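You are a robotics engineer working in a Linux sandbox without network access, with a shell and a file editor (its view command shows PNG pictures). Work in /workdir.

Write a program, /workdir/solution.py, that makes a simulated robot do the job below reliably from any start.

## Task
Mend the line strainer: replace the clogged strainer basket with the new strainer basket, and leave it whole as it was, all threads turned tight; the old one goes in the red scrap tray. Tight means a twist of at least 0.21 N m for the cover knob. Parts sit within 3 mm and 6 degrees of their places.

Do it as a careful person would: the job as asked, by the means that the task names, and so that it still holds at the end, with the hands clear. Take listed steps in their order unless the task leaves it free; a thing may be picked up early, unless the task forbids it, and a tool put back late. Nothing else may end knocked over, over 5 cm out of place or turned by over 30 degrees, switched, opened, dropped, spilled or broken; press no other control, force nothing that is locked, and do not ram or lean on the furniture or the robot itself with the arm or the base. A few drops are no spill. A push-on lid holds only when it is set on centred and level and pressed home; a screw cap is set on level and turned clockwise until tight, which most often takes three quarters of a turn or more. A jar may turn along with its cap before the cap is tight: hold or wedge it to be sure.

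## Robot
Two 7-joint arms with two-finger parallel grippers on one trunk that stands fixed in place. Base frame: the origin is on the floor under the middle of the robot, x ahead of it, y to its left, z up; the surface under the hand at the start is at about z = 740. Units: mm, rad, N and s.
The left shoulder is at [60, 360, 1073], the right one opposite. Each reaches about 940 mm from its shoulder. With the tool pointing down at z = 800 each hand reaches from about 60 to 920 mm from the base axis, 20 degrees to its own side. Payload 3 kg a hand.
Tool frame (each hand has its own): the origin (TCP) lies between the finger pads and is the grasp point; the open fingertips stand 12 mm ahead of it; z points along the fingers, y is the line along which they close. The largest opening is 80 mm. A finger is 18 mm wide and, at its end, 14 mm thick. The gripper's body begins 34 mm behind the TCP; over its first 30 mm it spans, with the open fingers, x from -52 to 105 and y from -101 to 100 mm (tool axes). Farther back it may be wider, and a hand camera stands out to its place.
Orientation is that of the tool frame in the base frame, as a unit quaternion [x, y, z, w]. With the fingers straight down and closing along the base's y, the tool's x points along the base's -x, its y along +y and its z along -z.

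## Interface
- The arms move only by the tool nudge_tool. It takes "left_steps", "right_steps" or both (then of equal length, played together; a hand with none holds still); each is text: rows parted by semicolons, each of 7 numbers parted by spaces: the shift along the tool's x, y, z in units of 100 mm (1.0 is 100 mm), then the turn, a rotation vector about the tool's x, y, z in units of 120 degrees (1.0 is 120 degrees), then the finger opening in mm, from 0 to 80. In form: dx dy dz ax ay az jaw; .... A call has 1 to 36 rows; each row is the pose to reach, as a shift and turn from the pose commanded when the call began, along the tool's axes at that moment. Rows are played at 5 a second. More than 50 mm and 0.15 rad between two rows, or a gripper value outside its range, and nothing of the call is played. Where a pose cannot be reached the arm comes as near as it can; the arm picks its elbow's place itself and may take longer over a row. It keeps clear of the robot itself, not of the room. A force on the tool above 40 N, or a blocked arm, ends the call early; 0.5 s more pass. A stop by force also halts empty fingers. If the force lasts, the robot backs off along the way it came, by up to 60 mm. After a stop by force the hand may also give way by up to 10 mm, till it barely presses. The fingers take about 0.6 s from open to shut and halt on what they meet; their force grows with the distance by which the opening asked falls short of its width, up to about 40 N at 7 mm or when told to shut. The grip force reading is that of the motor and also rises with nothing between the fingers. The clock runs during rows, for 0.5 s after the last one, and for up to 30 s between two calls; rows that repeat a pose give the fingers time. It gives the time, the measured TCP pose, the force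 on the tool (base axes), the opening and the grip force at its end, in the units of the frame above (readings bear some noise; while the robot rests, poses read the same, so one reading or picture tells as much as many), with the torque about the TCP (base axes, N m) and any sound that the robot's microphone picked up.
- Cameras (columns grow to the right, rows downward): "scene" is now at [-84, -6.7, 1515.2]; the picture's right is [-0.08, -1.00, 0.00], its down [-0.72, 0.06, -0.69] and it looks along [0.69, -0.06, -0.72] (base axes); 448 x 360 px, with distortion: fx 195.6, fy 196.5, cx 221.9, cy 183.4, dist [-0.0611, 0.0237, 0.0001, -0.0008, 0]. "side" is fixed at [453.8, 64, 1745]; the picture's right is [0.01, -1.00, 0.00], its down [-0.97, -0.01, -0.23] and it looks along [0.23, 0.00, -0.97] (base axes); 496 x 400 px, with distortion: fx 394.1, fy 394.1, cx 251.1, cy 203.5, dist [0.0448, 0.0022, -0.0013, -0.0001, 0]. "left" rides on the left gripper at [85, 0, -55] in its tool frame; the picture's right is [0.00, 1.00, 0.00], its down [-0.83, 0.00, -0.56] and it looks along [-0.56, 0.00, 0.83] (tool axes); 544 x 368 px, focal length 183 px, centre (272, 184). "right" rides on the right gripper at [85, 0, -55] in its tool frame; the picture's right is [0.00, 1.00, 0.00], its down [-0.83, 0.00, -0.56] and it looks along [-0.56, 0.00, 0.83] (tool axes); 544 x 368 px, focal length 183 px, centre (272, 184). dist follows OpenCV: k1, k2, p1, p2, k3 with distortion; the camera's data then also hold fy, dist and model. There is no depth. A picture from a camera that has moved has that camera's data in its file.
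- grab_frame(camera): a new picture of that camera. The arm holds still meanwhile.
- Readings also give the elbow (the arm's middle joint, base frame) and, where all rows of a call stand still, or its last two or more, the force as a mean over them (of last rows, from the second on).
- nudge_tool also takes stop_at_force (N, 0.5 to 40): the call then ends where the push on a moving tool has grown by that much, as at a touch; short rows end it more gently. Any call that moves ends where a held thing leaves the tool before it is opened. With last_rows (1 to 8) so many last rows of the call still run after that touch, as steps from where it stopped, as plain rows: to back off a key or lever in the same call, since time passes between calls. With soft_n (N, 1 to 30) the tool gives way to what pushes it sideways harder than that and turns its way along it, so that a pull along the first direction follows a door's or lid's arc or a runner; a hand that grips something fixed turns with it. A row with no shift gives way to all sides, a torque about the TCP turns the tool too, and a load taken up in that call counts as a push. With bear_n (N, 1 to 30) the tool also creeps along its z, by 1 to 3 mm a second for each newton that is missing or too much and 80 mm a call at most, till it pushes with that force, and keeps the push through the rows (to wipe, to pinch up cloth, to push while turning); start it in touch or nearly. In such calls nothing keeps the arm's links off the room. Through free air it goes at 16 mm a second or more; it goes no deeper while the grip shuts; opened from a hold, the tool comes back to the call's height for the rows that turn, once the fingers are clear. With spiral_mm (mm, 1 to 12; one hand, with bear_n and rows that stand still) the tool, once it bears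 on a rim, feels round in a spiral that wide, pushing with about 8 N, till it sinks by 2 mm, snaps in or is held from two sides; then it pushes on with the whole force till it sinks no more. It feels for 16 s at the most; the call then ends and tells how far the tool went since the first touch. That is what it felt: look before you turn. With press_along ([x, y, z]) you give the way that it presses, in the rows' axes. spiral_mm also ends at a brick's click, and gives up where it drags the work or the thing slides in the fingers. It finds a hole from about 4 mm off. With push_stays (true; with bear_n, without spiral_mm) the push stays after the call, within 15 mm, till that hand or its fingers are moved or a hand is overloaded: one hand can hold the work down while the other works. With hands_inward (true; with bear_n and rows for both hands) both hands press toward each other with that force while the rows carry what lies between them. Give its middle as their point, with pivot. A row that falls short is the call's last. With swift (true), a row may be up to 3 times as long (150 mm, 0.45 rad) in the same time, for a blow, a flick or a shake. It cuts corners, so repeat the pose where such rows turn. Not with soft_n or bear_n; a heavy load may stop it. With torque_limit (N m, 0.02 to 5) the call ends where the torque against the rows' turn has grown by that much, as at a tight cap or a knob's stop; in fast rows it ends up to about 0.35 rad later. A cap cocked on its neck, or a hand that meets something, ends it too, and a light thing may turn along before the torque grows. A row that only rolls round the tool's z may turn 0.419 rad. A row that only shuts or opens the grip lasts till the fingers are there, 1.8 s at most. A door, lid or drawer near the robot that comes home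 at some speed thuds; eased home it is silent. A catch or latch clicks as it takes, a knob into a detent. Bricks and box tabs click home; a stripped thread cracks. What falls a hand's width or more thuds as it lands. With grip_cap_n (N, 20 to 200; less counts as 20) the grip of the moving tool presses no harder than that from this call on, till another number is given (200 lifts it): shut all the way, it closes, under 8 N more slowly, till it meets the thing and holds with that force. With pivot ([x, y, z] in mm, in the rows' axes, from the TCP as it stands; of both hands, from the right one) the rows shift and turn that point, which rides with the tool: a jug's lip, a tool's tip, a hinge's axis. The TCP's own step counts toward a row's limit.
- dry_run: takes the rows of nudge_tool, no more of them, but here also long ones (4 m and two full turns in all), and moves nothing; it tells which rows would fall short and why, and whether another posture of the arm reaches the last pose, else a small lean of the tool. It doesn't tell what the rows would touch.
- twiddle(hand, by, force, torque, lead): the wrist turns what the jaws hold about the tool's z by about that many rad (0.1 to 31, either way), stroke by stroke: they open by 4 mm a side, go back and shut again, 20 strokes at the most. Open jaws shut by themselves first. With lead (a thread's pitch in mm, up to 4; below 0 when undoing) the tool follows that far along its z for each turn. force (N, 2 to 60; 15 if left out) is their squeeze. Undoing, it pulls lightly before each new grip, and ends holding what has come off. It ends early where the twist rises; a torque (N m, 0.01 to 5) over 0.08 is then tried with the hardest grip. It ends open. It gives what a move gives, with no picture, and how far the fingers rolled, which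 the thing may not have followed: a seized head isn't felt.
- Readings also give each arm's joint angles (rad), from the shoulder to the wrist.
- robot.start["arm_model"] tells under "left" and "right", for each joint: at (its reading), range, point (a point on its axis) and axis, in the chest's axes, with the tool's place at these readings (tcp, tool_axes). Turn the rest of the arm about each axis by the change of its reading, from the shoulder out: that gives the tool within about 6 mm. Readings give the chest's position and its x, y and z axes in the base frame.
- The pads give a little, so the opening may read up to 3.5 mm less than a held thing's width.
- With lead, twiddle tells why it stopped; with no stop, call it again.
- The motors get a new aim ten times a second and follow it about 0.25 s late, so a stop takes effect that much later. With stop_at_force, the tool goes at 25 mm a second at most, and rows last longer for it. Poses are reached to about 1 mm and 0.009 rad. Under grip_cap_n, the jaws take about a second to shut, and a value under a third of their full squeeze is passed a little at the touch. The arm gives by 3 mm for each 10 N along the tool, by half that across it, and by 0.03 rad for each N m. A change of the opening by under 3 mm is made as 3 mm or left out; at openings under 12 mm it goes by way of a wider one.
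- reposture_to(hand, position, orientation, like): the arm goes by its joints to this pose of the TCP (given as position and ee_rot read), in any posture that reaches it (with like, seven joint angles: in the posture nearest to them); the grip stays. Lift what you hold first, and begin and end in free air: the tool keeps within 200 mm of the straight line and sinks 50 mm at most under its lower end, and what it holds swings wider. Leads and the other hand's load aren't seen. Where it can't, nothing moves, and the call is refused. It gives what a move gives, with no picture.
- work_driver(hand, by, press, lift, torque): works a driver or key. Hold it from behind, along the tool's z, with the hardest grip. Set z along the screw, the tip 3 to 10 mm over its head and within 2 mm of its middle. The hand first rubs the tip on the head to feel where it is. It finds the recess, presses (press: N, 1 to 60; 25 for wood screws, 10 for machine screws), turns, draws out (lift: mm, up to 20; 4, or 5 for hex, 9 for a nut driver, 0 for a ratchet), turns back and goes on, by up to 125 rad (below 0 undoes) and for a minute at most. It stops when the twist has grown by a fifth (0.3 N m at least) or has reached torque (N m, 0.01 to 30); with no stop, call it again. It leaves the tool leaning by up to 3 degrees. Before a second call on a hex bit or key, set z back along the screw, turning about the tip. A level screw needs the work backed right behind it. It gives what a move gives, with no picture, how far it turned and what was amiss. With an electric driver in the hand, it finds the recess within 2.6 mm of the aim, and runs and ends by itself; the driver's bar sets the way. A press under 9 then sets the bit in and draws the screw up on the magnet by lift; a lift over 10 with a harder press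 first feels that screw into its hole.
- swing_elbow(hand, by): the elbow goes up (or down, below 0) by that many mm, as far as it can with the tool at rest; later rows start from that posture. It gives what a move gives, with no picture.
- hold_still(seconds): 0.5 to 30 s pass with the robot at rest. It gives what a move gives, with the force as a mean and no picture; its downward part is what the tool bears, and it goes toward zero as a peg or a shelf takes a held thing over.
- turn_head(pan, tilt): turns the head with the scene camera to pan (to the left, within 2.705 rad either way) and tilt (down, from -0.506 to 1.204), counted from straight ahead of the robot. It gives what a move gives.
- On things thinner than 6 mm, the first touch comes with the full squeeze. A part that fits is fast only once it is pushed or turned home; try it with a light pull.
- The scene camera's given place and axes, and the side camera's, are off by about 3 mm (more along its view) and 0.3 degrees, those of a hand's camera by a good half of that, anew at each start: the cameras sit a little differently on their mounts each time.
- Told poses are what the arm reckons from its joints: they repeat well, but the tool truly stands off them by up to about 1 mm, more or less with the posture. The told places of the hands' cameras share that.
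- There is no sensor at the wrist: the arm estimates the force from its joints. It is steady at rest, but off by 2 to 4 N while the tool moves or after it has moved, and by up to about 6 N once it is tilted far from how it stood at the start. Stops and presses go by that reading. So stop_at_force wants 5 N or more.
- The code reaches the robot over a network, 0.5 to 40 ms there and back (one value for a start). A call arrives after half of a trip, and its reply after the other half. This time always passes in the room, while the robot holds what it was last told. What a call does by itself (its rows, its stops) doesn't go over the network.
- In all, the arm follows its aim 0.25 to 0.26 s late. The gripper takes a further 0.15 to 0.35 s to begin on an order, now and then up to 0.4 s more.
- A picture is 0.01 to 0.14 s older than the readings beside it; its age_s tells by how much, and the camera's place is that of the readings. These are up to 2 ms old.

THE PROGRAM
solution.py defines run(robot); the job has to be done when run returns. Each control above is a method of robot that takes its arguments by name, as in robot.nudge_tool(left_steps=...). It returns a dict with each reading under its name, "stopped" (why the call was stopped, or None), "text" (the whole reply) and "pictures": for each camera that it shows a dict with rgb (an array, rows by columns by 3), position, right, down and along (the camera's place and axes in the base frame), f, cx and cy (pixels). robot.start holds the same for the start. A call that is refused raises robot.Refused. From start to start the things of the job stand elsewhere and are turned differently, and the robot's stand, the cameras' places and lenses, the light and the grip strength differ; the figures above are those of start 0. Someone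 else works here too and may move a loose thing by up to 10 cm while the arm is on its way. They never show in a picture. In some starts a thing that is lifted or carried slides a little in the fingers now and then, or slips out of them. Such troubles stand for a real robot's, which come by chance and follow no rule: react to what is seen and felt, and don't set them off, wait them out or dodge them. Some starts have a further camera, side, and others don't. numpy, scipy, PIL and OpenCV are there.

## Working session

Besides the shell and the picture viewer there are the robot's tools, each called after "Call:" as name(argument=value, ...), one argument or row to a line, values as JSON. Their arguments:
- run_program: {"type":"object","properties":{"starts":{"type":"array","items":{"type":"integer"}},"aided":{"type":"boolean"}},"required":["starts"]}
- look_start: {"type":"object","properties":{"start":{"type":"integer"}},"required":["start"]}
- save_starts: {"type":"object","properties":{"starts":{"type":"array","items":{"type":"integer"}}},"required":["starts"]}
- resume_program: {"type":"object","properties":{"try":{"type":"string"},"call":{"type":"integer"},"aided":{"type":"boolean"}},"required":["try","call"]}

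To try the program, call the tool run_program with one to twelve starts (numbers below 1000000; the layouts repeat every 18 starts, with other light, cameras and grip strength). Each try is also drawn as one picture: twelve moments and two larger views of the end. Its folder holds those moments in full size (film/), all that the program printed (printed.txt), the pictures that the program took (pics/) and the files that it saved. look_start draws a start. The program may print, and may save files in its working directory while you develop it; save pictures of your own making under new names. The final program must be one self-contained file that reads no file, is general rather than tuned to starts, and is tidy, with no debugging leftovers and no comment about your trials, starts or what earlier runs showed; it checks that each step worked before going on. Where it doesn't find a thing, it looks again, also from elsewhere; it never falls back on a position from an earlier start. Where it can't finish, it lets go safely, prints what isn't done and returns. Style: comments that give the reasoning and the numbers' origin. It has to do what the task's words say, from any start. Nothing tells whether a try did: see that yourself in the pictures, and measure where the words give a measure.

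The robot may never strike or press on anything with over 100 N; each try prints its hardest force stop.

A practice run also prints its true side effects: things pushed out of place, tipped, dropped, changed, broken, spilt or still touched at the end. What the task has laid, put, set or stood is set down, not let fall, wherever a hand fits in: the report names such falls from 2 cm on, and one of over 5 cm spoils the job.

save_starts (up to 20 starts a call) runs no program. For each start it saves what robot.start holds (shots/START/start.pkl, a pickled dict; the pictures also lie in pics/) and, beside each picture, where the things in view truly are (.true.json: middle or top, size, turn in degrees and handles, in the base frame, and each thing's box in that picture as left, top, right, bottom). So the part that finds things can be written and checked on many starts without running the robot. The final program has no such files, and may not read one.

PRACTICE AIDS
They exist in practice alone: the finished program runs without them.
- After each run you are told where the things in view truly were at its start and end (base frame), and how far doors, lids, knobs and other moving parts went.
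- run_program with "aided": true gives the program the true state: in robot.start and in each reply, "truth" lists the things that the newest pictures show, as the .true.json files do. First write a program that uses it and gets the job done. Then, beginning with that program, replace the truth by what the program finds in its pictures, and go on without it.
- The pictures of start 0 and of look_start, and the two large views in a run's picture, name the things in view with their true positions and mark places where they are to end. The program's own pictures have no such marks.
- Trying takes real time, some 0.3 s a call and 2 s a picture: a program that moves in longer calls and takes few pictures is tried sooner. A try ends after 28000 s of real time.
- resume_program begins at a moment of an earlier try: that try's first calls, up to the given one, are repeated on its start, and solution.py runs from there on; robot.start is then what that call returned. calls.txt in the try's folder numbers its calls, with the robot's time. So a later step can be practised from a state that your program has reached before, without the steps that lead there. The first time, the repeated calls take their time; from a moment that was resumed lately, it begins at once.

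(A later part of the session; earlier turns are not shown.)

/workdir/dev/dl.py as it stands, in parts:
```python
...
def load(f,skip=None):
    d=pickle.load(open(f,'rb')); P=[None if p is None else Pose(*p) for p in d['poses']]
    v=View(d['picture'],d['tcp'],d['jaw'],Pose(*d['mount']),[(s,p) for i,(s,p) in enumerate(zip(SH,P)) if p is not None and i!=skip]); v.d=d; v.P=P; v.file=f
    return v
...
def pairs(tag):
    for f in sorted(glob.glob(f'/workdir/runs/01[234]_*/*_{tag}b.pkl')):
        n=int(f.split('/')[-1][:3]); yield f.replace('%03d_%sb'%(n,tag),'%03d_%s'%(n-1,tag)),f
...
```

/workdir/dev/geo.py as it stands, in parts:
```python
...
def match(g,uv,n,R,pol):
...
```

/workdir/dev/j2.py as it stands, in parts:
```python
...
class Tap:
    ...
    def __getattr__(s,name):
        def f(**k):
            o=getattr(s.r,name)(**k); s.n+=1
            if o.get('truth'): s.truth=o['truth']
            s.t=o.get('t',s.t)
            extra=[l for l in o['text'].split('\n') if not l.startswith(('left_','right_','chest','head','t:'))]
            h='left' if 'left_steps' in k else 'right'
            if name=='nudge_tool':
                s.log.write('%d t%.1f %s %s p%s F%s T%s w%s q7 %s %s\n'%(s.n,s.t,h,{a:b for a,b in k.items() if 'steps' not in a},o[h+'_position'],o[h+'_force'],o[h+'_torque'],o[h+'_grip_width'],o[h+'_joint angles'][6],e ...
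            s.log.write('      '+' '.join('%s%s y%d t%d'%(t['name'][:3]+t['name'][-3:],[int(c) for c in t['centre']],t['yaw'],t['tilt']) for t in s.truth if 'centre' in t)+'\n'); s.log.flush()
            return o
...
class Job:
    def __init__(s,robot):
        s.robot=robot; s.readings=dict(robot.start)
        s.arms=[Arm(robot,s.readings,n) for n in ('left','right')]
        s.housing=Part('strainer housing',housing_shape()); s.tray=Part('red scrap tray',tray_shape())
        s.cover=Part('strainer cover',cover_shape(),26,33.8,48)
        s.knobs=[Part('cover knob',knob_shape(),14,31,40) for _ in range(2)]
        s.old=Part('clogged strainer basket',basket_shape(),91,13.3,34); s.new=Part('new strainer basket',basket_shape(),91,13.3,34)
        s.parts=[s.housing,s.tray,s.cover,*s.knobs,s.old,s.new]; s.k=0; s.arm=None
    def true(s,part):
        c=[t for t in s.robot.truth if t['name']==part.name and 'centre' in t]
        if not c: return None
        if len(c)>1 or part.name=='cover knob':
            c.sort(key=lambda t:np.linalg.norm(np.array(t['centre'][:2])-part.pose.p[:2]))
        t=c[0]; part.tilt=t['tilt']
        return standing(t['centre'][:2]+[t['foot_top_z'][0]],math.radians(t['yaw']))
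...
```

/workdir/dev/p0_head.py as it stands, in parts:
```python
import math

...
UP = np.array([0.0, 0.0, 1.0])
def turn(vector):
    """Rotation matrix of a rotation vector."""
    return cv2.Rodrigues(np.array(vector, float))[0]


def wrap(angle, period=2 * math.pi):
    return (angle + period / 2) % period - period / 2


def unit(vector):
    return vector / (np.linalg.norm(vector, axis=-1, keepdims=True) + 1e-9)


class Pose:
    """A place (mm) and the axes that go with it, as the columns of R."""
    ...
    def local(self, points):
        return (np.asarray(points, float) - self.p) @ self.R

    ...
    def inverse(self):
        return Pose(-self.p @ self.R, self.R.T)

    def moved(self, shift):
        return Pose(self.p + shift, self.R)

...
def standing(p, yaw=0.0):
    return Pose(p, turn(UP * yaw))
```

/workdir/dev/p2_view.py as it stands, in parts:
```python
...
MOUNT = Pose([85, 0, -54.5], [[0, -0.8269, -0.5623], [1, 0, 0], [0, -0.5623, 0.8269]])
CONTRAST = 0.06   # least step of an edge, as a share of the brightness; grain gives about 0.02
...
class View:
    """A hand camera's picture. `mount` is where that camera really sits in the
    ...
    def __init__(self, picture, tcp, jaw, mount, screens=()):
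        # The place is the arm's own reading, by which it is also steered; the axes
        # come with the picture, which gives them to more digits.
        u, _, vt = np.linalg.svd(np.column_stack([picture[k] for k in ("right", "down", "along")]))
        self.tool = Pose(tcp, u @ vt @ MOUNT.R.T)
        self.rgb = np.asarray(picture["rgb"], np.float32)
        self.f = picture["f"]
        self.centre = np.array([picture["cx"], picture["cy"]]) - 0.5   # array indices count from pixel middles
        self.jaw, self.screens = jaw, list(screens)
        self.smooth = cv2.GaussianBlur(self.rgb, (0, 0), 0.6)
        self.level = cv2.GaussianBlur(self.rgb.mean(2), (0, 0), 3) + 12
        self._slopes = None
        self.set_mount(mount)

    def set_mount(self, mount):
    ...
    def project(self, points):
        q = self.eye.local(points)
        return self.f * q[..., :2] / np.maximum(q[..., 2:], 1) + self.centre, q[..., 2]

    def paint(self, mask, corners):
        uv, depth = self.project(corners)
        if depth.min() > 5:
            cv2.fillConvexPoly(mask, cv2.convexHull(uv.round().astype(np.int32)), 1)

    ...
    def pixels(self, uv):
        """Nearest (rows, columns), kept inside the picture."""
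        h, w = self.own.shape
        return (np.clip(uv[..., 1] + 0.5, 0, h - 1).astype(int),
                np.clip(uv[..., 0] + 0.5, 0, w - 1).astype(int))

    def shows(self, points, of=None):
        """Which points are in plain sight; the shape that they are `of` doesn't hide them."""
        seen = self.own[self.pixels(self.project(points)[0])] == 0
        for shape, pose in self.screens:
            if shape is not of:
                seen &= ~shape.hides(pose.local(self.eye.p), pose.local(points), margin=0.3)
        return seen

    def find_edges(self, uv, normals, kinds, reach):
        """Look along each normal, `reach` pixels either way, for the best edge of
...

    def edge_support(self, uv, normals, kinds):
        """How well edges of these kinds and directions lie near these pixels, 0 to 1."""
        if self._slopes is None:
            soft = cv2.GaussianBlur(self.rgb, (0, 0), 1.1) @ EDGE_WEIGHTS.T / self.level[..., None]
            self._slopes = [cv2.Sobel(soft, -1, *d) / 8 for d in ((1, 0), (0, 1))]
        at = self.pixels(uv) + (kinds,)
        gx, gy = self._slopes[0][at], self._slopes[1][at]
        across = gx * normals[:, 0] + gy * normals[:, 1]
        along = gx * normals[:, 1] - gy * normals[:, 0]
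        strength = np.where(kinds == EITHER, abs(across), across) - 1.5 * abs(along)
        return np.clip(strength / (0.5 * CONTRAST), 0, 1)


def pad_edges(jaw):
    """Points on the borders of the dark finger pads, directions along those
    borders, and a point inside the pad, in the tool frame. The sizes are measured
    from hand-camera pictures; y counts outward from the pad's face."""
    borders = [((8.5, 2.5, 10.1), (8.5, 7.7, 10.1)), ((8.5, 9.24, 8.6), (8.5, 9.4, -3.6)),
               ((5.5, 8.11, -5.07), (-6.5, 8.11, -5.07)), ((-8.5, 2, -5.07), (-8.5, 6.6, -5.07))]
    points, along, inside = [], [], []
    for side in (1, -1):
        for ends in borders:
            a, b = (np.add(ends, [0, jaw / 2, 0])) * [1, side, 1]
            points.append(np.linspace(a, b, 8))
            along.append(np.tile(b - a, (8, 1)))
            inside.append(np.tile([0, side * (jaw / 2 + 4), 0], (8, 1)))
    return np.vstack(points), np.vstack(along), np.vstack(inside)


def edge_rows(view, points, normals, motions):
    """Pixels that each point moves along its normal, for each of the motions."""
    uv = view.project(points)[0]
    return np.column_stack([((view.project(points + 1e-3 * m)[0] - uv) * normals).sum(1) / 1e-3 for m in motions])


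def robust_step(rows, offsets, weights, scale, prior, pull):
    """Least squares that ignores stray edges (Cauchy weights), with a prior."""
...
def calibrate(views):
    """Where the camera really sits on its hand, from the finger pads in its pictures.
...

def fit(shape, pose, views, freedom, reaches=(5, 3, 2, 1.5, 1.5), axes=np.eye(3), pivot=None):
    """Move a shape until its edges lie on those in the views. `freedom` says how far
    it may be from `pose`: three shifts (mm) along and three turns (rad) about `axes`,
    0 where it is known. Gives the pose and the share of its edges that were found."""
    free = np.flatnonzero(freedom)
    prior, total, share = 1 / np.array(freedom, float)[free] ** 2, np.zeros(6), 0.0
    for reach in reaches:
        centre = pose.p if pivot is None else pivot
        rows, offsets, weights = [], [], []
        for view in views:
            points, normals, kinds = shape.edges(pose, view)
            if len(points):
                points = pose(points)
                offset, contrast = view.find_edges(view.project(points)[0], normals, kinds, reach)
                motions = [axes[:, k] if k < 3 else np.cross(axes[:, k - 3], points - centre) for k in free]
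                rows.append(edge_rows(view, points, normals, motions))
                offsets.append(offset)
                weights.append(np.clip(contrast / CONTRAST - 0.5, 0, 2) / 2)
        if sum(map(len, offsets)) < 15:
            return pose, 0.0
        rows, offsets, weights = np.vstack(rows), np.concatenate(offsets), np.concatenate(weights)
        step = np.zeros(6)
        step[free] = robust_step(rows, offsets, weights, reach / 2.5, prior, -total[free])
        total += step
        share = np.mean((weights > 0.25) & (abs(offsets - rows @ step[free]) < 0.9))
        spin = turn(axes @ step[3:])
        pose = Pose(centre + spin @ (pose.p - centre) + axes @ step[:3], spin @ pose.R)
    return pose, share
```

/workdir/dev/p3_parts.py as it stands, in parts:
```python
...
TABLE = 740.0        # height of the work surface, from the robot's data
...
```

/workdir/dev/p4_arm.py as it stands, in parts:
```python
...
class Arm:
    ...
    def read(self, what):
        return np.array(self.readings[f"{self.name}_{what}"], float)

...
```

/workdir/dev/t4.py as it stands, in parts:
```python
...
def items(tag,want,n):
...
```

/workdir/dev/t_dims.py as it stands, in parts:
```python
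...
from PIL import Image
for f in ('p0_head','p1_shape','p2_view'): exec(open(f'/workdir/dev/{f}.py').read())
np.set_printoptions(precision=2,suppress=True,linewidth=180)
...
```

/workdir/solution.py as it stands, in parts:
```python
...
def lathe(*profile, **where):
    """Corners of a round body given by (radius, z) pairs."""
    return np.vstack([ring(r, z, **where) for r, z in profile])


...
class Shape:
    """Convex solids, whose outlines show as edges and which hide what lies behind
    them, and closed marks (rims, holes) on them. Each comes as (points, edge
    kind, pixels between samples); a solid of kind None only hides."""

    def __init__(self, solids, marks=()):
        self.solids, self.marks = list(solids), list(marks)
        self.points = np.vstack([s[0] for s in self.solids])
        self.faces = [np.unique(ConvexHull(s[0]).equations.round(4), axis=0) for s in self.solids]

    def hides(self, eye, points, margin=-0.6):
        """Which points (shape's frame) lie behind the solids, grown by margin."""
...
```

```bash
cd /workdir && cp -r dev dev_old && python3 - <<'E'
import json,glob
for i in (0,3,9):
    for t in json.load(open(f'shots/{i}/pics/000_scene.true.json'))['things']:
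        if 'leaf' in t['name'] or t['name'] not in ('new strainer basket','strainer cover','cover knob','red scrap tray','strainer housing'): print(i,t)
import pickle
E
cat > dev/p1_shape.py <<'E'


# ---------------------------------------------------------------------------
# Shapes: what things look like and where they stand in the way
# ---------------------------------------------------------------------------

# How an edge shows: weights on the change of (R, G, B) from inside to outside.
# Bare steel mirrors its surroundings, so its edges may go either way (EITHER).
DARK, LIGHT, BLUE, RED, EITHER = range(5)
EDGE_WEIGHTS = np.array([[1, 1, 1], [-1, -1, -1], [2, 0, -2], [-2, 2, 0], [1, 1, 1]], np.float32) / 3


def ring(radius, z, x=0.0, y=0.0, n=32):
    a = np.arange(n) * 2 * math.pi / n
    return np.column_stack([x + radius * np.cos(a), y + radius * np.sin(a), np.full(n, z)])


def lathe(*profile, **where):
    """Corners of a round body given by (radius, z) pairs."""
    return np.vstack([ring(r, z, **where) for r, z in profile])


def box(xs, ys, zs):
    """Every combination of these coordinates: a box's corners, or a grid."""
    return np.stack(np.meshgrid(xs, ys, zs, indexing="ij"), -1).reshape(-1, 3).astype(float)


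class Shape:
    """Convex solids, whose outlines show as edges and which hide what lies behind
    them, and closed marks (rims, holes) on them. Each comes as (points, edge
    kind, pixels between samples); a solid of kind None only hides."""

    def __init__(self, solids, marks=()):
        self.solids, self.marks = list(solids), list(marks)
        self.points = np.vstack([s[0] for s in self.solids])
        self.faces = [np.unique(ConvexHull(s[0]).equations.round(4), axis=0) for s in self.solids]
        self.low, self.high = self.points.min(0), self.points.max(0)
        self.middle, self.size = (self.low + self.high) / 2, (self.high - self.low).max()

    def free_share(self, eye, points, margin):
        """How much of the way from the eye to each point (shape's frame) is free
        of the solids, grown by margin: 1 where the point is in sight."""
        free = np.ones(len(points))
        for faces in self.faces:
            room = margin - faces[:, 3] - faces[:, :3] @ eye
            rate = (points - eye) @ faces[:, :3].T
            at = room / np.where(abs(rate) < 1e-9, 1e-9, rate)
            enter = np.where(rate < 0, at, 0).max(1)
            leave = np.where(rate >= 0, at, 1).min(1)
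            free = np.where(enter < leave, np.minimum(free, enter), free)
        return free

    @functools.cached_property
    def skin(self):
        """Points about 5 mm apart all over the surface."""
        grid = box(*(np.linspace(a, b, int((b - a) / 5) + 2) for a, b in zip(self.low, self.high)))
        outside = np.min([(grid @ f[:, :3].T + f[:, 3]).max(1) for f in self.faces], axis=0)
        return np.vstack([self.points, grid[(outside < 0.1) & (outside > -5)]])

    def edges(self, pose, view, screened=True):
        """Samples of the edges that face the camera (and, if `screened`, that nothing
        hides): points (shape's frame), outward directions in the picture and edge kinds."""
        points, normals, kinds = [np.zeros((0, 3))], [np.zeros((0, 2))], [np.zeros(0, int)]
        for corners, kind, spacing in self.solids + self.marks:
            if kind is None:
                continue
            uv, depth = view.project(pose(corners))
            if depth.min() < 15:
                continue
            loop = cv2.convexHull(uv.astype(np.float32), returnPoints=False)[:, 0]
            loop = np.r_[loop, loop[0]]
            step = np.diff(uv[loop], axis=0)
            run = np.r_[0, np.cumsum(np.linalg.norm(step, axis=1))]
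            count = int(np.clip(run[-1] / spacing, 4, 400))
            at = np.interp((np.arange(count) + 0.5) * run[-1] / count, run, np.arange(len(run)))
            i, part = at.astype(int), (at % 1)[:, None]
            points.append(corners[loop[i]] * (1 - part) + corners[loop[i + 1]] * part)
            normals.append(unit(step[i] @ [[0, -1], [1, 0]]))
            kinds.append(np.full(count, kind))
        points, normals, kinds = np.vstack(points), np.vstack(normals), np.concatenate(kinds)
        seen = self.free_share(pose.local(view.eye.p), points, -0.6) == 1
        if screened:
            seen &= view.shows(pose(points), self)
        return points[seen], normals[seen], kinds[seen]


class Ground:
    """Heights of the table and of the things on it, all grown by `margin`, on a
    2 mm grid over what the arms reach. What lies under a thing counts as solid."""

    CORNER, CELL = np.array([-200.0, -1400.0]), 2.0

    def __init__(self, things, margin):
        self.z = np.full((800, 1400), TABLE + margin, np.float32)
        for shape, pose in things:
            corners = pose(shape.points)
            (i0, j0), (i1, j1) = self.cells(corners.min(0) - 2 * margin), self.cells(corners.max(0) + 2 * margin)
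            feet = box(np.arange(i0, i1 + 1), np.arange(j0, j1 + 1), (0,)) * self.CELL + [*self.CORNER, TABLE]
            far = 1e6   # looking down from this high, the lines of sight are plumb
            free = shape.free_share(pose.local(pose.p + UP * far), pose.local(feet), margin)
            patch = self.z[i0:i1 + 1, j0:j1 + 1]
            np.maximum(patch, (TABLE + (1 - free) * far).reshape(patch.shape), out=patch, casting="unsafe")

    def cells(self, points):
        index = ((points[..., :2] - self.CORNER) / self.CELL + 0.5).astype(int)
        return np.clip(index, 0, np.array(self.z.shape) - 1).T

    def height(self, points):
        return self.z[tuple(self.cells(points))]

    def lift(self, points):
        """How far these points have to rise to be clear; below 0 they have room to spare."""
        return float((self.height(points) - points[:, 2]).max())
E
sed -i 's/^import math$/import functools\nimport math/' dev/p0_head.py
python3 - <<'E'
s=open('/workdir/dev/p2_view.py').read()
s=s.replace("seen &= ~shape.hides(pose.local(self.eye.p), pose.local(points), margin=0.3)","seen &= shape.free_share(pose.local(self.eye.p), pose.local(points), 0.3) == 1")
a=s.index("    def edge_support"); b=s.index("def pad_edges")
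s=s[:a]+'''    def slopes(self, blur):
        """Change of colour to the right and downward, for each edge kind, at this
        blur (pixels); a clear edge gives 1. Where the hand is, it is 0."""
        if blur not in self._slopes:
            soft = cv2.GaussianBlur(self.rgb, (0, 0), blur) @ EDGE_WEIGHTS.T
            scale = (self.own == 0) * (blur + 0.5) / (8 * 0.8 * CONTRAST * self.level)
            self._slopes[blur] = [cv2.Sobel(soft, -1, *d) * scale[..., None] for d in ((1, 0), (0, 1))]
        return self._slopes[blur]

    def support(self, points, normals, kinds, blur):
        """How well edges of these kinds and directions lie near these points, 0 to 1."""
        at = self.pixels(self.project(points)[0]) + (kinds,)
        gx, gy = (g[at] for g in self.slopes(blur))
        across = gx * normals[:, 0] + gy * normals[:, 1]
        along = gx * normals[:, 1] - gy * normals[:, 0]
        return np.clip(np.where(kinds == EITHER, abs(across), across) - 2 * abs(along), 0, 1)

    def clutter(self, corners):
        """How many pixels of clear edges lie within the outline of these corners."""
        inside = np.zeros_like(self.own)
        self.paint(inside, corners)
        if self._edgy is None:
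            self._edgy = (np.hypot(*self.slopes(1)).max(2) > 1.5).astype(np.uint8)
        return cv2.countNonZero(inside & self._edgy)


'''+s[b:]
s=s.replace("self._slopes = None","self._slopes, self._edgy = {}, None")
open('/workdir/dev/p2_view.py','w').write(s)
E
grep -h -i "leaflet\|sheet\|card" runs/014_start9/*.txt runs/016*/*.txt 2>/dev/null | head -3 | cut -c1-300
```

```text
9 {'name': 'leaflet', 'centre': [945.0, 192.0, 873.0], 'size': [420.0, 193.0, 265.0], 'yaw': -78.0, 'tilt': 0, 'foot_top_z': [740.0, 1005.0], 'box': [141, 94, 224, 165]}
```

```bash
cd /workdir && python3 - <<'E'
s=open('dev/p1_shape.py').read()
s=s.replace('''    def edges(self, pose, view, screened=True):
        """Samples of the edges that face the camera (and, if `screened`, that nothing
        hides): points (shape's frame), outward directions in the picture and edge kinds."""''','''    def edges(self, pose, view, screened=True):
        """Samples of the edges that face the camera (and, if `screened`, that nothing
        hides): points (base frame), outward directions in the picture and edge kinds."""''')
s=s.replace("return points[seen], normals[seen], kinds[seen]","return pose(points[seen]), normals[seen], kinds[seen]")
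open('dev/p1_shape.py','w').write(s)
s=open('dev/p2_view.py').read()
a=s.index("def fit(")
s=s[:a]+'''class Match:
    """A pose, how many of the shape's edge samples were found there, and what share
    that is of those in sight. `merit` ranks rivals: a missing edge counts against."""

    def __init__(self, pose, found=0, sought=0):
        self.pose, self.found, self.share = pose, found, found / max(sought, 1)
        self.merit = found - 0.8 * (sought - found)


def fit(shape, pose, views, freedom, reaches=(5, 3, 2, 1.5, 1.5), frame=None):
    """Move a shape until its edges lie on those in the views. `freedom` says how far it
    may be from `pose`: three shifts (mm) along and three turns (rad) about the axes of
    `frame` (else the base's axes, at the shape's middle), 0 where it is known."""
    free = np.flatnonzero(freedom)
    prior, total = 1 / np.array(freedom, float)[free] ** 2, np.zeros(6)
    for reach in reaches:
        about = frame or Pose(pose(shape.middle))
        rows, offsets, weights = [], [], []
        for view in views:
            points, normals, kinds = shape.edges(pose, view)
            if len(points):
                offset, contrast = view.find_edges(view.project(points)[0], normals, kinds, reach)
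                motions = [about.R[:, k] if k < 3 else np.cross(about.R[:, k - 3], points - about.p) for k in free]
                rows.append(edge_rows(view, points, normals, motions))
                offsets.append(offset)
                weights.append(np.clip(contrast / CONTRAST - 0.5, 0, 2) / 2)
        if sum(map(len, offsets)) < 15:
            return Match(pose)
        rows, offsets, weights = np.vstack(rows), np.concatenate(offsets), np.concatenate(weights)
        step = np.zeros(6)
        step[free] = robust_step(rows, offsets, weights, reach / 2.5, prior, -total[free])
        total += step
        pose = about @ Pose(step[:3], turn(step[3:])) @ about.inverse() @ pose
    found = (weights > 0.25) & (abs(offsets - rows @ step[free]) < 0.9)
    return Match(pose, found.sum(), len(found))


def merit(shape, pose, views):
    """A quick measure of how well a pose agrees with the views, like Match.merit."""
    return sum((1.8 * view.support(*shape.edges(pose, view), 1) - 0.8).sum() for view in views)


def scan(shape, rests, view, tile, half):
    """Slide the shape, in each of its resting poses, over the square of ground that
    lies `half` mm to each side of `tile`. Gives (support, pose, blur) for each."""
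    pixel = view.project(tile)[1] / view.f
    reach = half + shape.size / 2
    if pixel < 0.2 or view.clutter(tile + box((-reach, reach), (-reach, reach), (0, shape.high[2]))) < shape.size / pixel:
        return []
    # Blurred by a thirtieth of its size, a shape is still found when 5 degrees off.
    blur = int(np.clip(shape.size / pixel / 30 + 0.5, 1, 4))
    steps = np.linspace(-half, half, int(2 * half / (1.4 * blur * pixel)) + 2)
    shifts, best = box(steps, steps, (0,)), []
    for rest in rests:
        points, normals, kinds = (a[::blur] for a in shape.edges(rest.moved(tile), view, screened=False))
        if len(points) > 10:
            support = view.support(points + shifts[:, None], normals, kinds, blur).mean(1)
            best.append((support.max(), rest.moved(tile + shifts[support.argmax()]), blur))
    return best
'''
open('dev/p2_view.py','w').write(s)
E
cat > dev/p3_parts.py <<'E'


# ---------------------------------------------------------------------------
# The parts (mm; measured in hand-camera pictures; z counts from each part's foot)
# ---------------------------------------------------------------------------

TABLE = 740.0        # height of the work surface, from the robot's data
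STUD = 57.9          # the studs stand this far either way along the housing's x
STUD_TOP = 118.0
COVER_SEAT = 96.0    # where the cover lies on the housing
KNOB_SEAT = 103.0    # where a tight knob bears on the cover
BASKET_SEAT = 22.0   # where a basket stands in the housing
THREAD = 6.0         # a knob rises this far before it is free, at 1 mm a turn
TRAY_FLOOR = 4.0


def housing_shape():
    studs = [(lathe((2.8, 95), (2.8, STUD_TOP - 0.5), x=x, n=12), EITHER, 2) for x in (STUD, -STUD)]
    return Shape([(box((-74, 74), (-53.8, 53.8), (0, 11)), BLUE, 3),           # foot plate
                  (lathe((29, 11), (29, 94.5)), None, 0),                      # body
                  (box((-70.2, 70.2), (-11.2, 11.2), (86, 95)), EITHER, 3),    # bar that bears the studs
                  (box((-78, 78), (-13, 13), (20, 80)), None, 0)] + studs,     # pipes
                 [(ring(28, COVER_SEAT), RED, 2), (ring(24.7, COVER_SEAT), BLUE, 2)])   # red seal


def cover_shape():
    plate = np.vstack([ring(r, z, x=x) for r, x in ((29.1, 0), (12.9, STUD), (12.9, -STUD)) for z in (0, 7)])
    holes = [(ring(3.35, z, x=x, n=16), DARK, 1) for x in (STUD, -STUD) for z in (0, 7)]
    return Shape([(plate, EITHER, 2), (lathe((16.7, 7), (16.7, 27)), EITHER, 2),
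                  (lathe((17.3, 27), (17.3, 29.9), (12.95, 33.9)), EITHER, 2)],
                 [(ring(12.95, 33.9), EITHER, 2)] + holes)


def knob_shape():
    return Shape([(lathe((15.1, 6.1), (16.4, 7.1), (16.4, 15.7), (15.5, 17.4)), DARK, 2),
                  (lathe((8.5, 0), (8.5, 6.1)), None, 0)],
                 [(ring(8.5, 0), LIGHT, 2)])   # the brass hub's face


def basket_shape():
    return Shape([(lathe((21, 0), (21.1, 70.6), (20.2, 71.8)), EITHER, 2),
                  (lathe((7, 76.7), (7, 96.5), (4.8, 99.4)), EITHER, 2)],
                 [(ring(17.65, 71.8), DARK, 2)])


def tray_shape():
    outline = np.vstack([ring(12, z, x=x, y=y, n=12) for x in (-63, 63) for y in (-53, 53) for z in (0, 30)])
    walls = [box((67 * s, 73 * s), (-58, 58), (0, 29)) for s in (1, -1)]
    walls += [box((-68, 68), (57 * s, 63 * s), (0, 29)) for s in (1, -1)]
    floor = box((-68, 68), (-58, 58), (0, TRAY_FLOOR))
    return Shape([(corners, None, 0) for corners in walls + [floor]], [(outline, RED, 3)])


def leaflet_shape():
    """The instructions stand on the table like a tent."""
    tent = np.vstack([box((-210, 210), (-96.5, 96.5), (0,)), box((-210, 210), (0,), (265,))])
    return Shape([(tent, None, 0)], [(tent[tent[:, 1] * s >= 0] + [0, s, 0], LIGHT, 3) for s in (1, -1)])


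def joined(*placed):
    """One shape made of several (shape, shift) pairs."""
    return Shape(*([(corners + shift, kind, spacing) for shape, shift in placed
                    for corners, kind, spacing in getattr(shape, which)] for which in ("solids", "marks")))


class Part:
    """A thing on the table; its `pose` is None while it isn't known where it is.
    It can rest at these `tilts` (degrees about its x). It is taken at the height `grip`,
    where it is `width` wide along its x, by a hand that comes opened to `jaw`."""

    def __init__(self, name, shape, is_round=False, tilts=(0,), grip=0.0, width=0.0, jaw=0.0):
        self.name, self.shape, self.is_round, self.tilts = name, shape, is_round, tilts
        self.grip, self.width, self.jaw = grip, width, jaw
        self.pose = self.last_seen = None

    def rest(self, tilt, yaw):
        """The part at rest on the height 0, its middle over the origin."""
        axes = turn(UP * yaw) @ turn([math.radians(tilt), 0, 0])
        middle = axes @ self.shape.middle
        return Pose([-middle[0], -middle[1], -(self.shape.points @ axes[2]).min()], axes)

    def rests(self, tilts):
        """All ways to rest at these tilts that look different, 10 degrees apart."""
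        counts = {tilt: 36 if tilt % 180 else 1 if self.is_round else 18 for tilt in tilts}
        return [self.rest(tilt, math.radians(10 * k)) for tilt in tilts for k in range(counts[tilt])]


def search(part, tilts, views, ground, centre, radius):
    """The best match for a part that rests on the ground within `radius` of `centre`."""
    shape, rests = part.shape, part.rests(tilts)
    half = max(20.0, shape.size / 4)
    steps = np.arange(-int(radius / half / 2 + 0.5), int(radius / half / 2 + 0.5) + 1) * 2 * half
    patch = box(*[np.linspace(-half, half, 8)] * 2, (0,))
    leads = []
    for tile in box(steps, steps, (0,)) + [centre[0], centre[1], 0]:
        levels, counts = np.unique(ground.height(tile + patch).round(), return_counts=True)
        for level in levels[counts >= 8] if len(part.tilts) > 1 else [TABLE]:
            for view in views:
                leads += sorted(scan(shape, rests, view, tile + UP * level, half), key=lambda lead: -lead[0])[:3]
    # The scan minds neither what hides a pose nor whether something else is there.
    leads = [lead for lead in sorted(leads, key=lambda lead: -lead[0]) if abs(ground.lift(lead[1](shape.skin))) < 12]
    leads = sorted(leads[:150], key=lambda lead: -sum((1.8 * v.support(*shape.edges(lead[1], v), lead[2]) - 0.8).sum() for v in views))
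    matches = [fit(shape, pose, views, (10, 10, 1, 0, 0, 0.1), (3 * blur, 2 * blur, 3, 2, 1.5)) for _, pose, blur in leads[:10]]
    return sorted(matches, key=lambda match: -match.merit)
E
cat > dev/dl.py <<'E'
import pickle,sys,glob,time,json
from PIL import Image
for f in ('p0_head','p1_shape','p2_view','p3_parts'): exec(open(f'/workdir/dev/{f}.py').read())
np.set_printoptions(precision=1,suppress=True,linewidth=180)
NAMES=['strainer housing','red scrap tray','strainer cover','cover knob','cover knob','clogged strainer basket','new strainer basket','leaflet']
SH=[housing_shape(),tray_shape(),cover_shape(),knob_shape(),knob_shape(),basket_shape(),basket_shape(),leaflet_shape()]
def load(f,skip=None):
    d=pickle.load(open(f,'rb')); P=[None if p is None else Pose(*p) for p in d['poses']]
    v=View(d['picture'],d['tcp'],d['jaw'],Pose(*d['mount']),[(s,p) for i,(s,p) in enumerate(zip(SH,P)) if p is not None and i!=skip]); v.d=d; v.P=P; v.file=f
    return v
def draw(v,items,k=4,half=(75,55),at=None):
    g=(255*(v.rgb/255.)**0.7).astype(np.uint8); im=cv2.resize(g,None,fx=k,fy=k,interpolation=cv2.INTER_CUBIC)
    for sh,po in items:
        P,n,kd=sh.edges(po,v); uv=v.project(P)[0]
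        for q in uv: cv2.circle(im,tuple(((q+0.5)*k-0.5).round().astype(int)),1 if k>2 else 0,(0,255,0),-1)
    if half is None: return im
    c=v.project(np.array(at if at is not None else items[0][1](items[0][0].middle)))[0]
    im=np.pad(im,((900,900),(900,900),(0,0))); x,y=(c*k).astype(int)+900
    return im[y-half[1]*k:y+half[1]*k,x-half[0]*k:x+half[0]*k]
def sheet(ims,cols,f='/workdir/v/a.png'):
    ims=list(ims)+[np.zeros_like(ims[0])]*(-len(ims)%cols)
    Image.fromarray(np.vstack([np.hstack(ims[i:i+cols]) for i in range(0,len(ims),cols)])).save(f)
def start_views(i):
    s=pickle.load(open(f'/workdir/shots/{i}/start.pkl','rb')); vs=[]
    for h in ('left','right'):
        v=View(s['pictures'][h],s[h+'_position'],80,MOUNT); m,a=calibrate([v]); v.set_mount(m); vs.append(v)
    T={}
    for f in glob.glob(f'/workdir/shots/{i}/pics/*.true.json'):
        for t in json.load(open(f))['things']:
            if 'centre' in t: T[t['name']]=standing(t['centre'][:2]+[t['foot_top_z'][0]],math.radians(t['yaw']))
    return vs,T
def pairs(tag):
    for f in sorted(glob.glob(f'/workdir/runs/01[234]_*/*_{tag}b.pkl')):
        n=int(f.split('/')[-1][:3]); yield f.replace('%03d_%sb'%(n,tag),'%03d_%s'%(n-1,tag)),f
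E
cat > dev/t5.py <<'E'
exec(open('/workdir/dev/dl.py').read())
whole=joined((SH[0],0),(SH[2],UP*COVER_SEAT),(SH[3],[STUD,0,KNOB_SEAT]),(SH[3],[-STUD,0,KNOB_SEAT]))
P=[Part(NAMES[1],SH[1]),Part(NAMES[0],whole),Part('leaflet',SH[7]),Part(NAMES[6],SH[6],True)]
ims=[]
for i in map(int,sys.argv[1:]):
    vs,T=start_views(i); known=[]; line='%2d'%i
    for p in P:
        t=time.time()
        for v in vs: v.screens=list(known)
        ms=search(p,(0,),vs,Ground(known,0),(750,0),450); m=ms[0]
        oth=[q for q in ms if np.linalg.norm(q.pose.p-m.pose.p)>15]
        tr=T.get(p.name); e=np.linalg.norm((m.pose.p-tr.p)[:2]) if tr else -1
        line+=' | %s e%.1f y%.1f s%.2f m%d/%s %.0fs'%(p.name[-6:],e,0 if not tr or p.is_round else 57.3*wrap(m.pose.yaw-tr.yaw,math.pi),m.share,m.merit,int(oth[0].merit) if oth else '-',time.time()-t)
        known.append((p.shape,m.pose))
    print(line,flush=True); ims+=[draw(v,known,1,None) for v in vs]
sheet(ims,4,'/workdir/v/a%s.png'%sys.argv[1])
E
export OMP_NUM_THREADS=1; python3 dev/t5.py 0 1 2 3 4 5 6 7 8 > /tmp/a.txt 2>&1 & python3 dev/t5.py 9 10 11 12 13 14 15 16 17 > /tmp/b.txt 2>&1; wait; cat /tmp/a.txt /tmp/b.txt
```

```text
 0 | p tray e5.6 y-1.0 s0.56 m37/- 4s | ousing e2.4 y-0.1 s0.79 m340/-13 22s | eaflet e-1.0 y0.0 s0.86 m129/-23 2s | basket e1.7 y0.0 s0.72 m123/0 1s
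 1 | p tray e5.3 y-0.6 s0.59 m43/-33 4s | ousing e0.5 y0.7 s0.73 m190/-53 30s | eaflet e-1.0 y0.0 s0.94 m130/6 2s | basket e0.6 y0.0 s0.67 m85/0 1s
 2 | p tray e1.1 y-0.3 s0.69 m73/- 4s | ousing e1.8 y-1.2 s0.64 m111/-27 26s | eaflet e-1.0 y0.0 s0.67 m74/-9 2s | basket e0.6 y0.0 s0.66 m80/0 1s
 3 | p tray e2.0 y-0.8 s0.82 m102/- 3s | ousing e0.5 y0.0 s0.75 m276/19 22s | eaflet e-1.0 y0.0 s0.56 m65/-32 2s | basket e1.3 y0.0 s0.73 m75/0 1s
 4 | p tray e5.3 y-0.3 s0.60 m40/- 4s | ousing e1.9 y0.0 s0.69 m139/-27 29s | eaflet e-1.0 y0.0 s0.54 m29/-26 1s | basket e1.3 y0.0 s0.73 m92/0 1s
 5 | p tray e0.8 y-0.2 s0.57 m37/-39 3s | ousing e0.6 y-0.1 s0.74 m245/-2 26s | eaflet e-1.0 y0.0 s0.64 m64/-22 1s | basket e0.9 y0.0 s0.70 m52/0 1s
 6 | p tray e0.7 y-0.1 s0.65 m49/-23 3s | ousing e1.1 y0.4 s0.73 m222/-30 26s | eaflet e-1.0 y0.0 s0.64 m77/50 2s | basket e2.1 y0.0 s0.80 m116/0 1s
 7 | p tray e5.1 y-0.5 s0.60 m39/-44 3s | ousing e1.2 y-0.1 s0.59 m131/8 23s | eaflet e-1.0 y0.0 s0.59 m44/1 1s | basket e1.8 y0.0 s0.72 m63/0 1s
 8 | p tray e2.9 y-0.5 s0.72 m67/- 3s | ousing e1.6 y0.0 s0.80 m277/-8 23s | eaflet e-1.0 y0.0 s0.49 m21/-26 2s | basket e1.0 y0.0 s0.79 m81/0 1s
 9 | p tray e5.7 y0.3 s0.58 m37/- 3s | ousing e2.0 y-0.3 s0.70 m227/-25 24s | eaflet e7.6 y-0.1 s0.69 m120/107 2s | basket e1.9 y0.0 s0.72 m113/0 1s
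10 | p tray e2.0 y-0.1 s0.66 m73/-5 3s | ousing e2.3 y-0.2 s0.68 m197/-20 26s | eaflet e-1.0 y0.0 s0.61 m49/-38 2s | basket e2.7 y0.0 s0.82 m116/0 1s
11 | p tray e3.9 y0.5 s0.57 m35/-30 3s | ousing e0.9 y0.2 s0.70 m232/4 23s | eaflet e-1.0 y0.0 s0.49 m18/-13 1s | basket e0.2 y0.0 s0.66 m83/0 1s
12 | p tray e5.5 y-0.9 s0.50 m13/- 3s | ousing e-1.0 y0.0 s0.72 m237/-79 24s | eaflet e-1.0 y0.0 s0.77 m108/0 2s | basket e2.7 y0.0 s0.73 m108/0 1s
13 | p tray e6.4 y1.0 s0.49 m12/-29 3s | ousing e1.6 y0.2 s0.66 m136/-15 26s | eaflet e-1.0 y0.0 s0.64 m78/-61 2s | basket e2.0 y0.0 s0.70 m64/0 1s
14 | p tray e5.4 y-0.0 s0.57 m30/-16 4s | ousing e2.3 y-0.5 s0.69 m137/12 30s | eaflet e-1.0 y0.0 s0.68 m66/4 2s | basket e2.2 y0.0 s0.70 m70/0 1s
15 | p tray e0.8 y-0.7 s0.68 m68/- 3s | ousing e0.3 y-0.3 s0.73 m255/-25 22s | eaflet e-1.0 y0.0 s0.62 m69/- 2s | basket e1.0 y0.0 s0.74 m106/0 1s
16 | p tray e5.4 y0.1 s0.59 m33/- 4s | ousing e0.8 y-0.2 s0.73 m241/-46 26s | eaflet e-1.0 y0.0 s0.67 m92/2 2s | basket e0.9 y0.0 s0.75 m129/0 1s
17 | p tray e1.3 y-0.3 s0.69 m63/-30 3s | ousing e1.7 y0.1 s0.68 m219/-6 19s | eaflet e-1.0 y0.0 s0.60 m68/-18 2s | basket e1.2 y0.0 s0.67 m57/0 1s
```

View /workdir/v/a9.png

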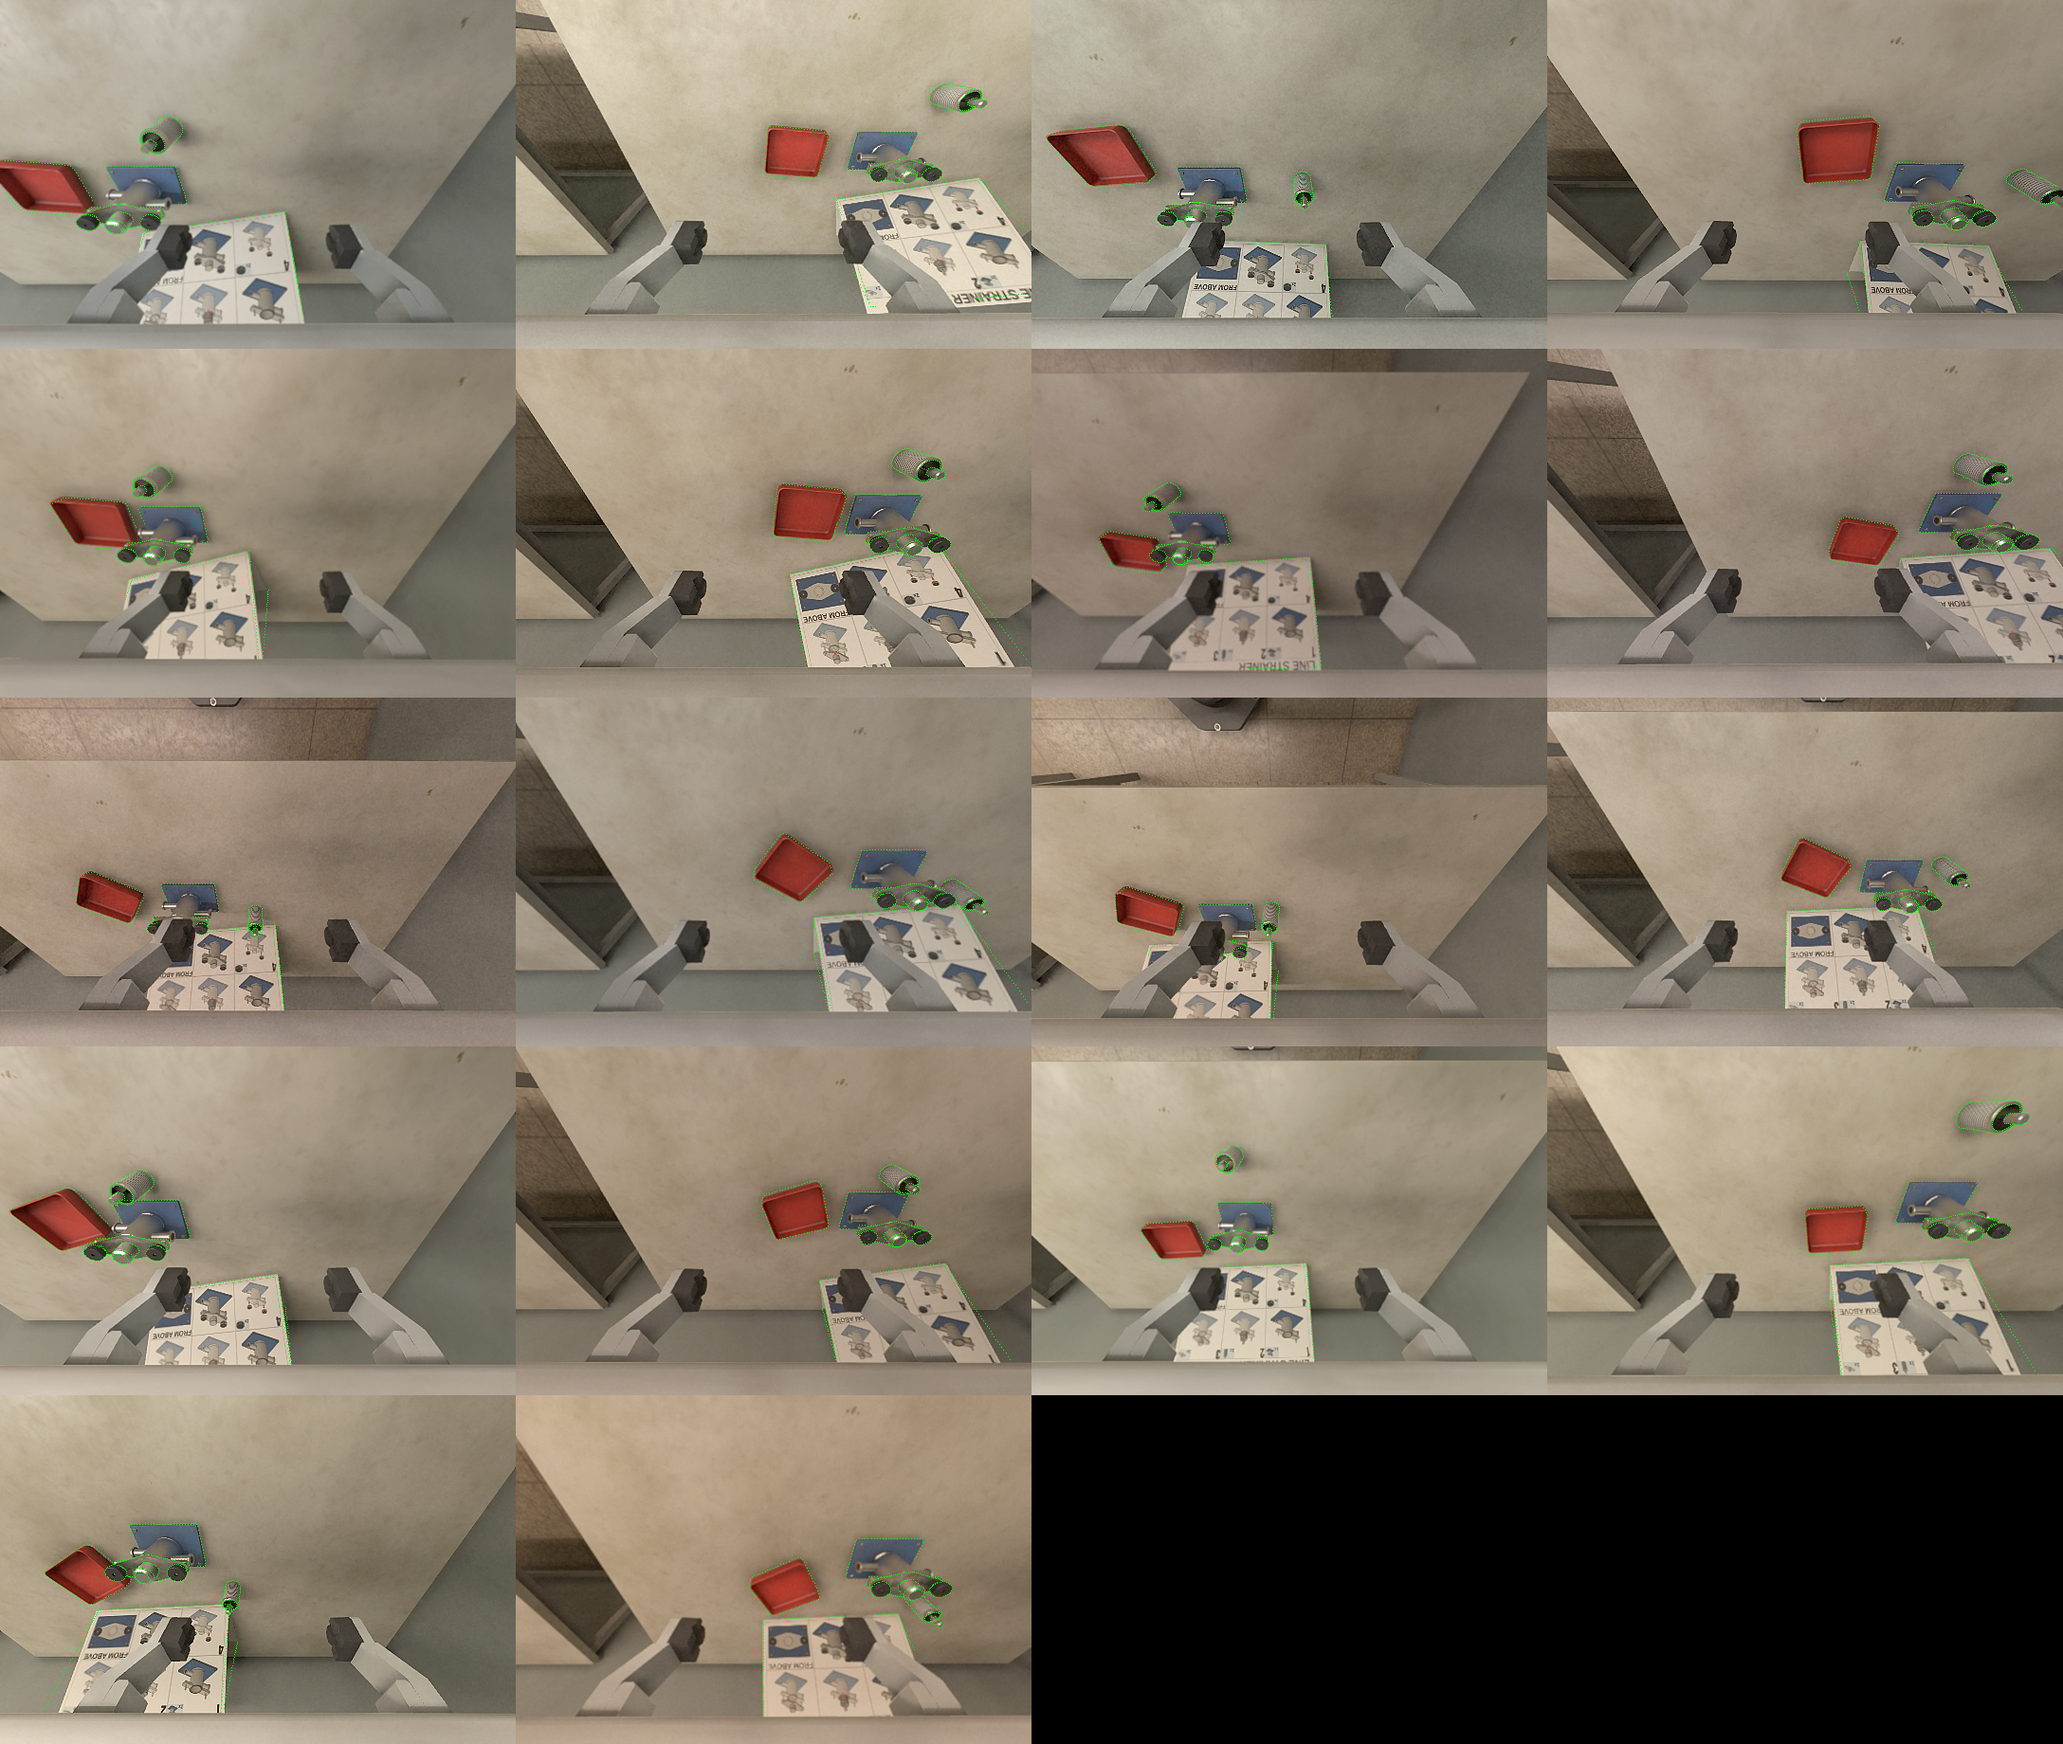

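```bash
cd /workdir && cat > dev/t6.py <<'E'
exec(open('/workdir/dev/dl.py').read())
from scipy.optimize import minimize
data=[]
for f in sorted(glob.glob('runs/014_*/*_put.pkl')):
    v=load(f,1)
    if np.linalg.norm(v.tool.p[:2]-v.P[1].p[:2])<10:
        t=[t for t in v.d['truth'] if t['name']==NAMES[1] and 'centre' in t][0]
        data.append((v,standing(t['centre'][:2]+[740],math.radians(t['yaw']))))
for i in range(0,18,2):
    vs,T=start_views(i); data+=[(v,T[NAMES[1]]) for v in vs]
def build(g):
    o=np.vstack([ring(g[4],z,x=sx*(a-g[4]),y=sy*(b-g[4]),n=12) for sx in (1,-1) for sy in (1,-1) for a,b,z in ((g[0],g[1],g[5]),(g[2],g[3],0))])
    return Shape([(o,RED,3)])
def cost(g):
    sh=build(g); c=[]
    for v,po in data:
        P,n,k=sh.edges(po,v)
        if len(P): off,con=v.find_edges(v.project(P)[0],n,k,6); c.append(np.log1p(off[con>.1]**2/1.5))
    return np.concatenate(c).mean()
r=minimize(cost,[74,64,70,60,10,30],method='Powell',options=dict(xtol=.05,ftol=1e-2,maxfev=300)); print(r.x,r.fun,len(data))
sheet([draw(v,[(build(r.x),po)],2,(130,100)) for v,po in data[:4]],2)
E
python3 dev/t6.py
```

```text
[74.8 65.4 73.5 63.  12.8 28.6] 0.3361652606134693 28
```

View /workdir/v/a.png

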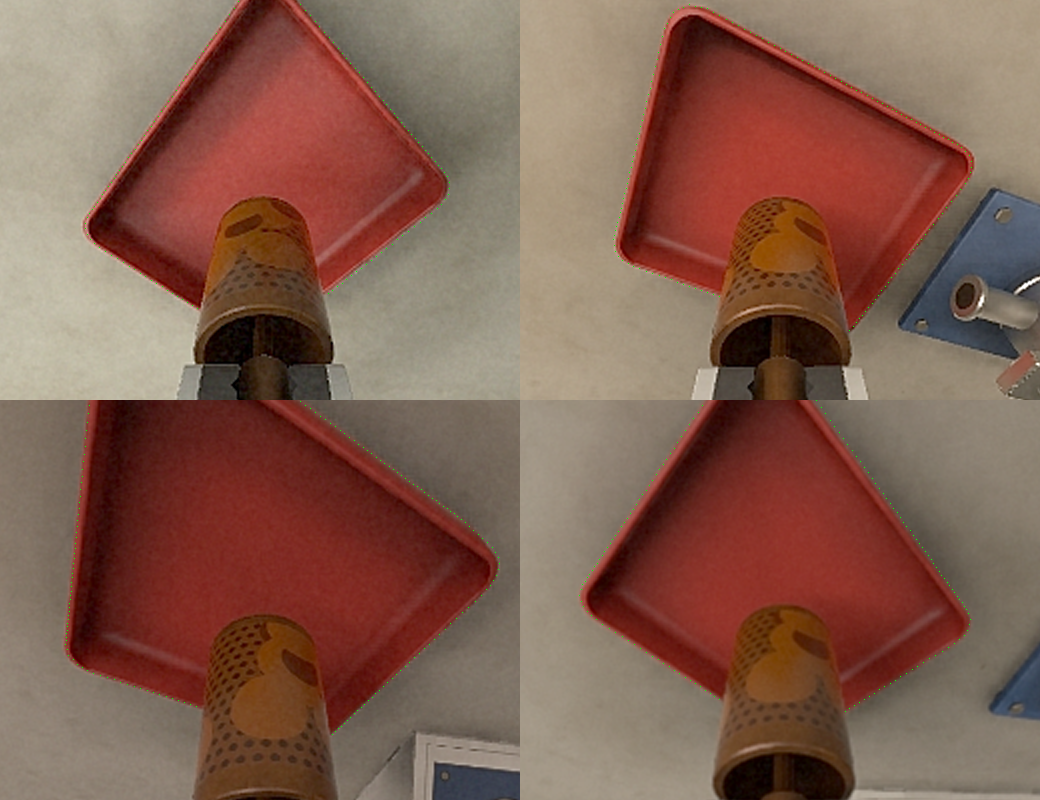

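```bash
cd /workdir && cat > dev/t6.py <<'E'
exec(open('/workdir/dev/dl.py').read())
D=[start_views(i) for i in range(18)]
def build(g):
    o=np.vstack([ring(g[4],z,x=sx*(a-g[4]),y=sy*(b-g[4]),n=12) for sx in (1,-1) for sy in (1,-1) for a,b,z in ((g[0],g[1],g[5]),(g[2],g[3],0))])
    return Shape([(o,RED,3)])
for top in (0,1):
  for t in (0,2,4,6,8,10):
    sh=build([75-top,65-top,75-t,65-t,12,29]); R=[]
    for vs,T in D:
        for v in vs: v.screens=[(SH[0],T.get(NAMES[0],standing([0,0,0])))]
        m=fit(sh,T[NAMES[1]],vs,(10,10,1,0,0,.1)); R.append([np.linalg.norm((m.pose.p-T[NAMES[1]].p)[:2]),m.share])
    print(top,t,np.round(np.mean(R,0),2).tolist(),np.round(np.min(R,0)[1],2))
vs,T=D[9]; sh=build([75,65,71,61,12,29])
sheet([draw(v,[(sh,T[NAMES[1]])],5,(60,50)) for vs,T in (D[9],D[12]) for v in vs[1:]],2)
E
python3 dev/t6.py
```

```text
0 0 [3.57, 0.64] 0.48
0 2 [2.14, 0.79] 0.62
0 4 [1.68, 0.86] 0.58
0 6 [2.1, 0.87] 0.7
0 8 [2.74, 0.78] 0.61
0 10 [3.47, 0.68] 0.53
1 0 [3.62, 0.67] 0.55
1 2 [2.33, 0.79] 0.6
1 4 [1.7, 0.83] 0.67
1 6 [2.3, 0.78] 0.61
1 8 [3.03, 0.67] 0.49
1 10 [3.82, 0.61] 0.49
```

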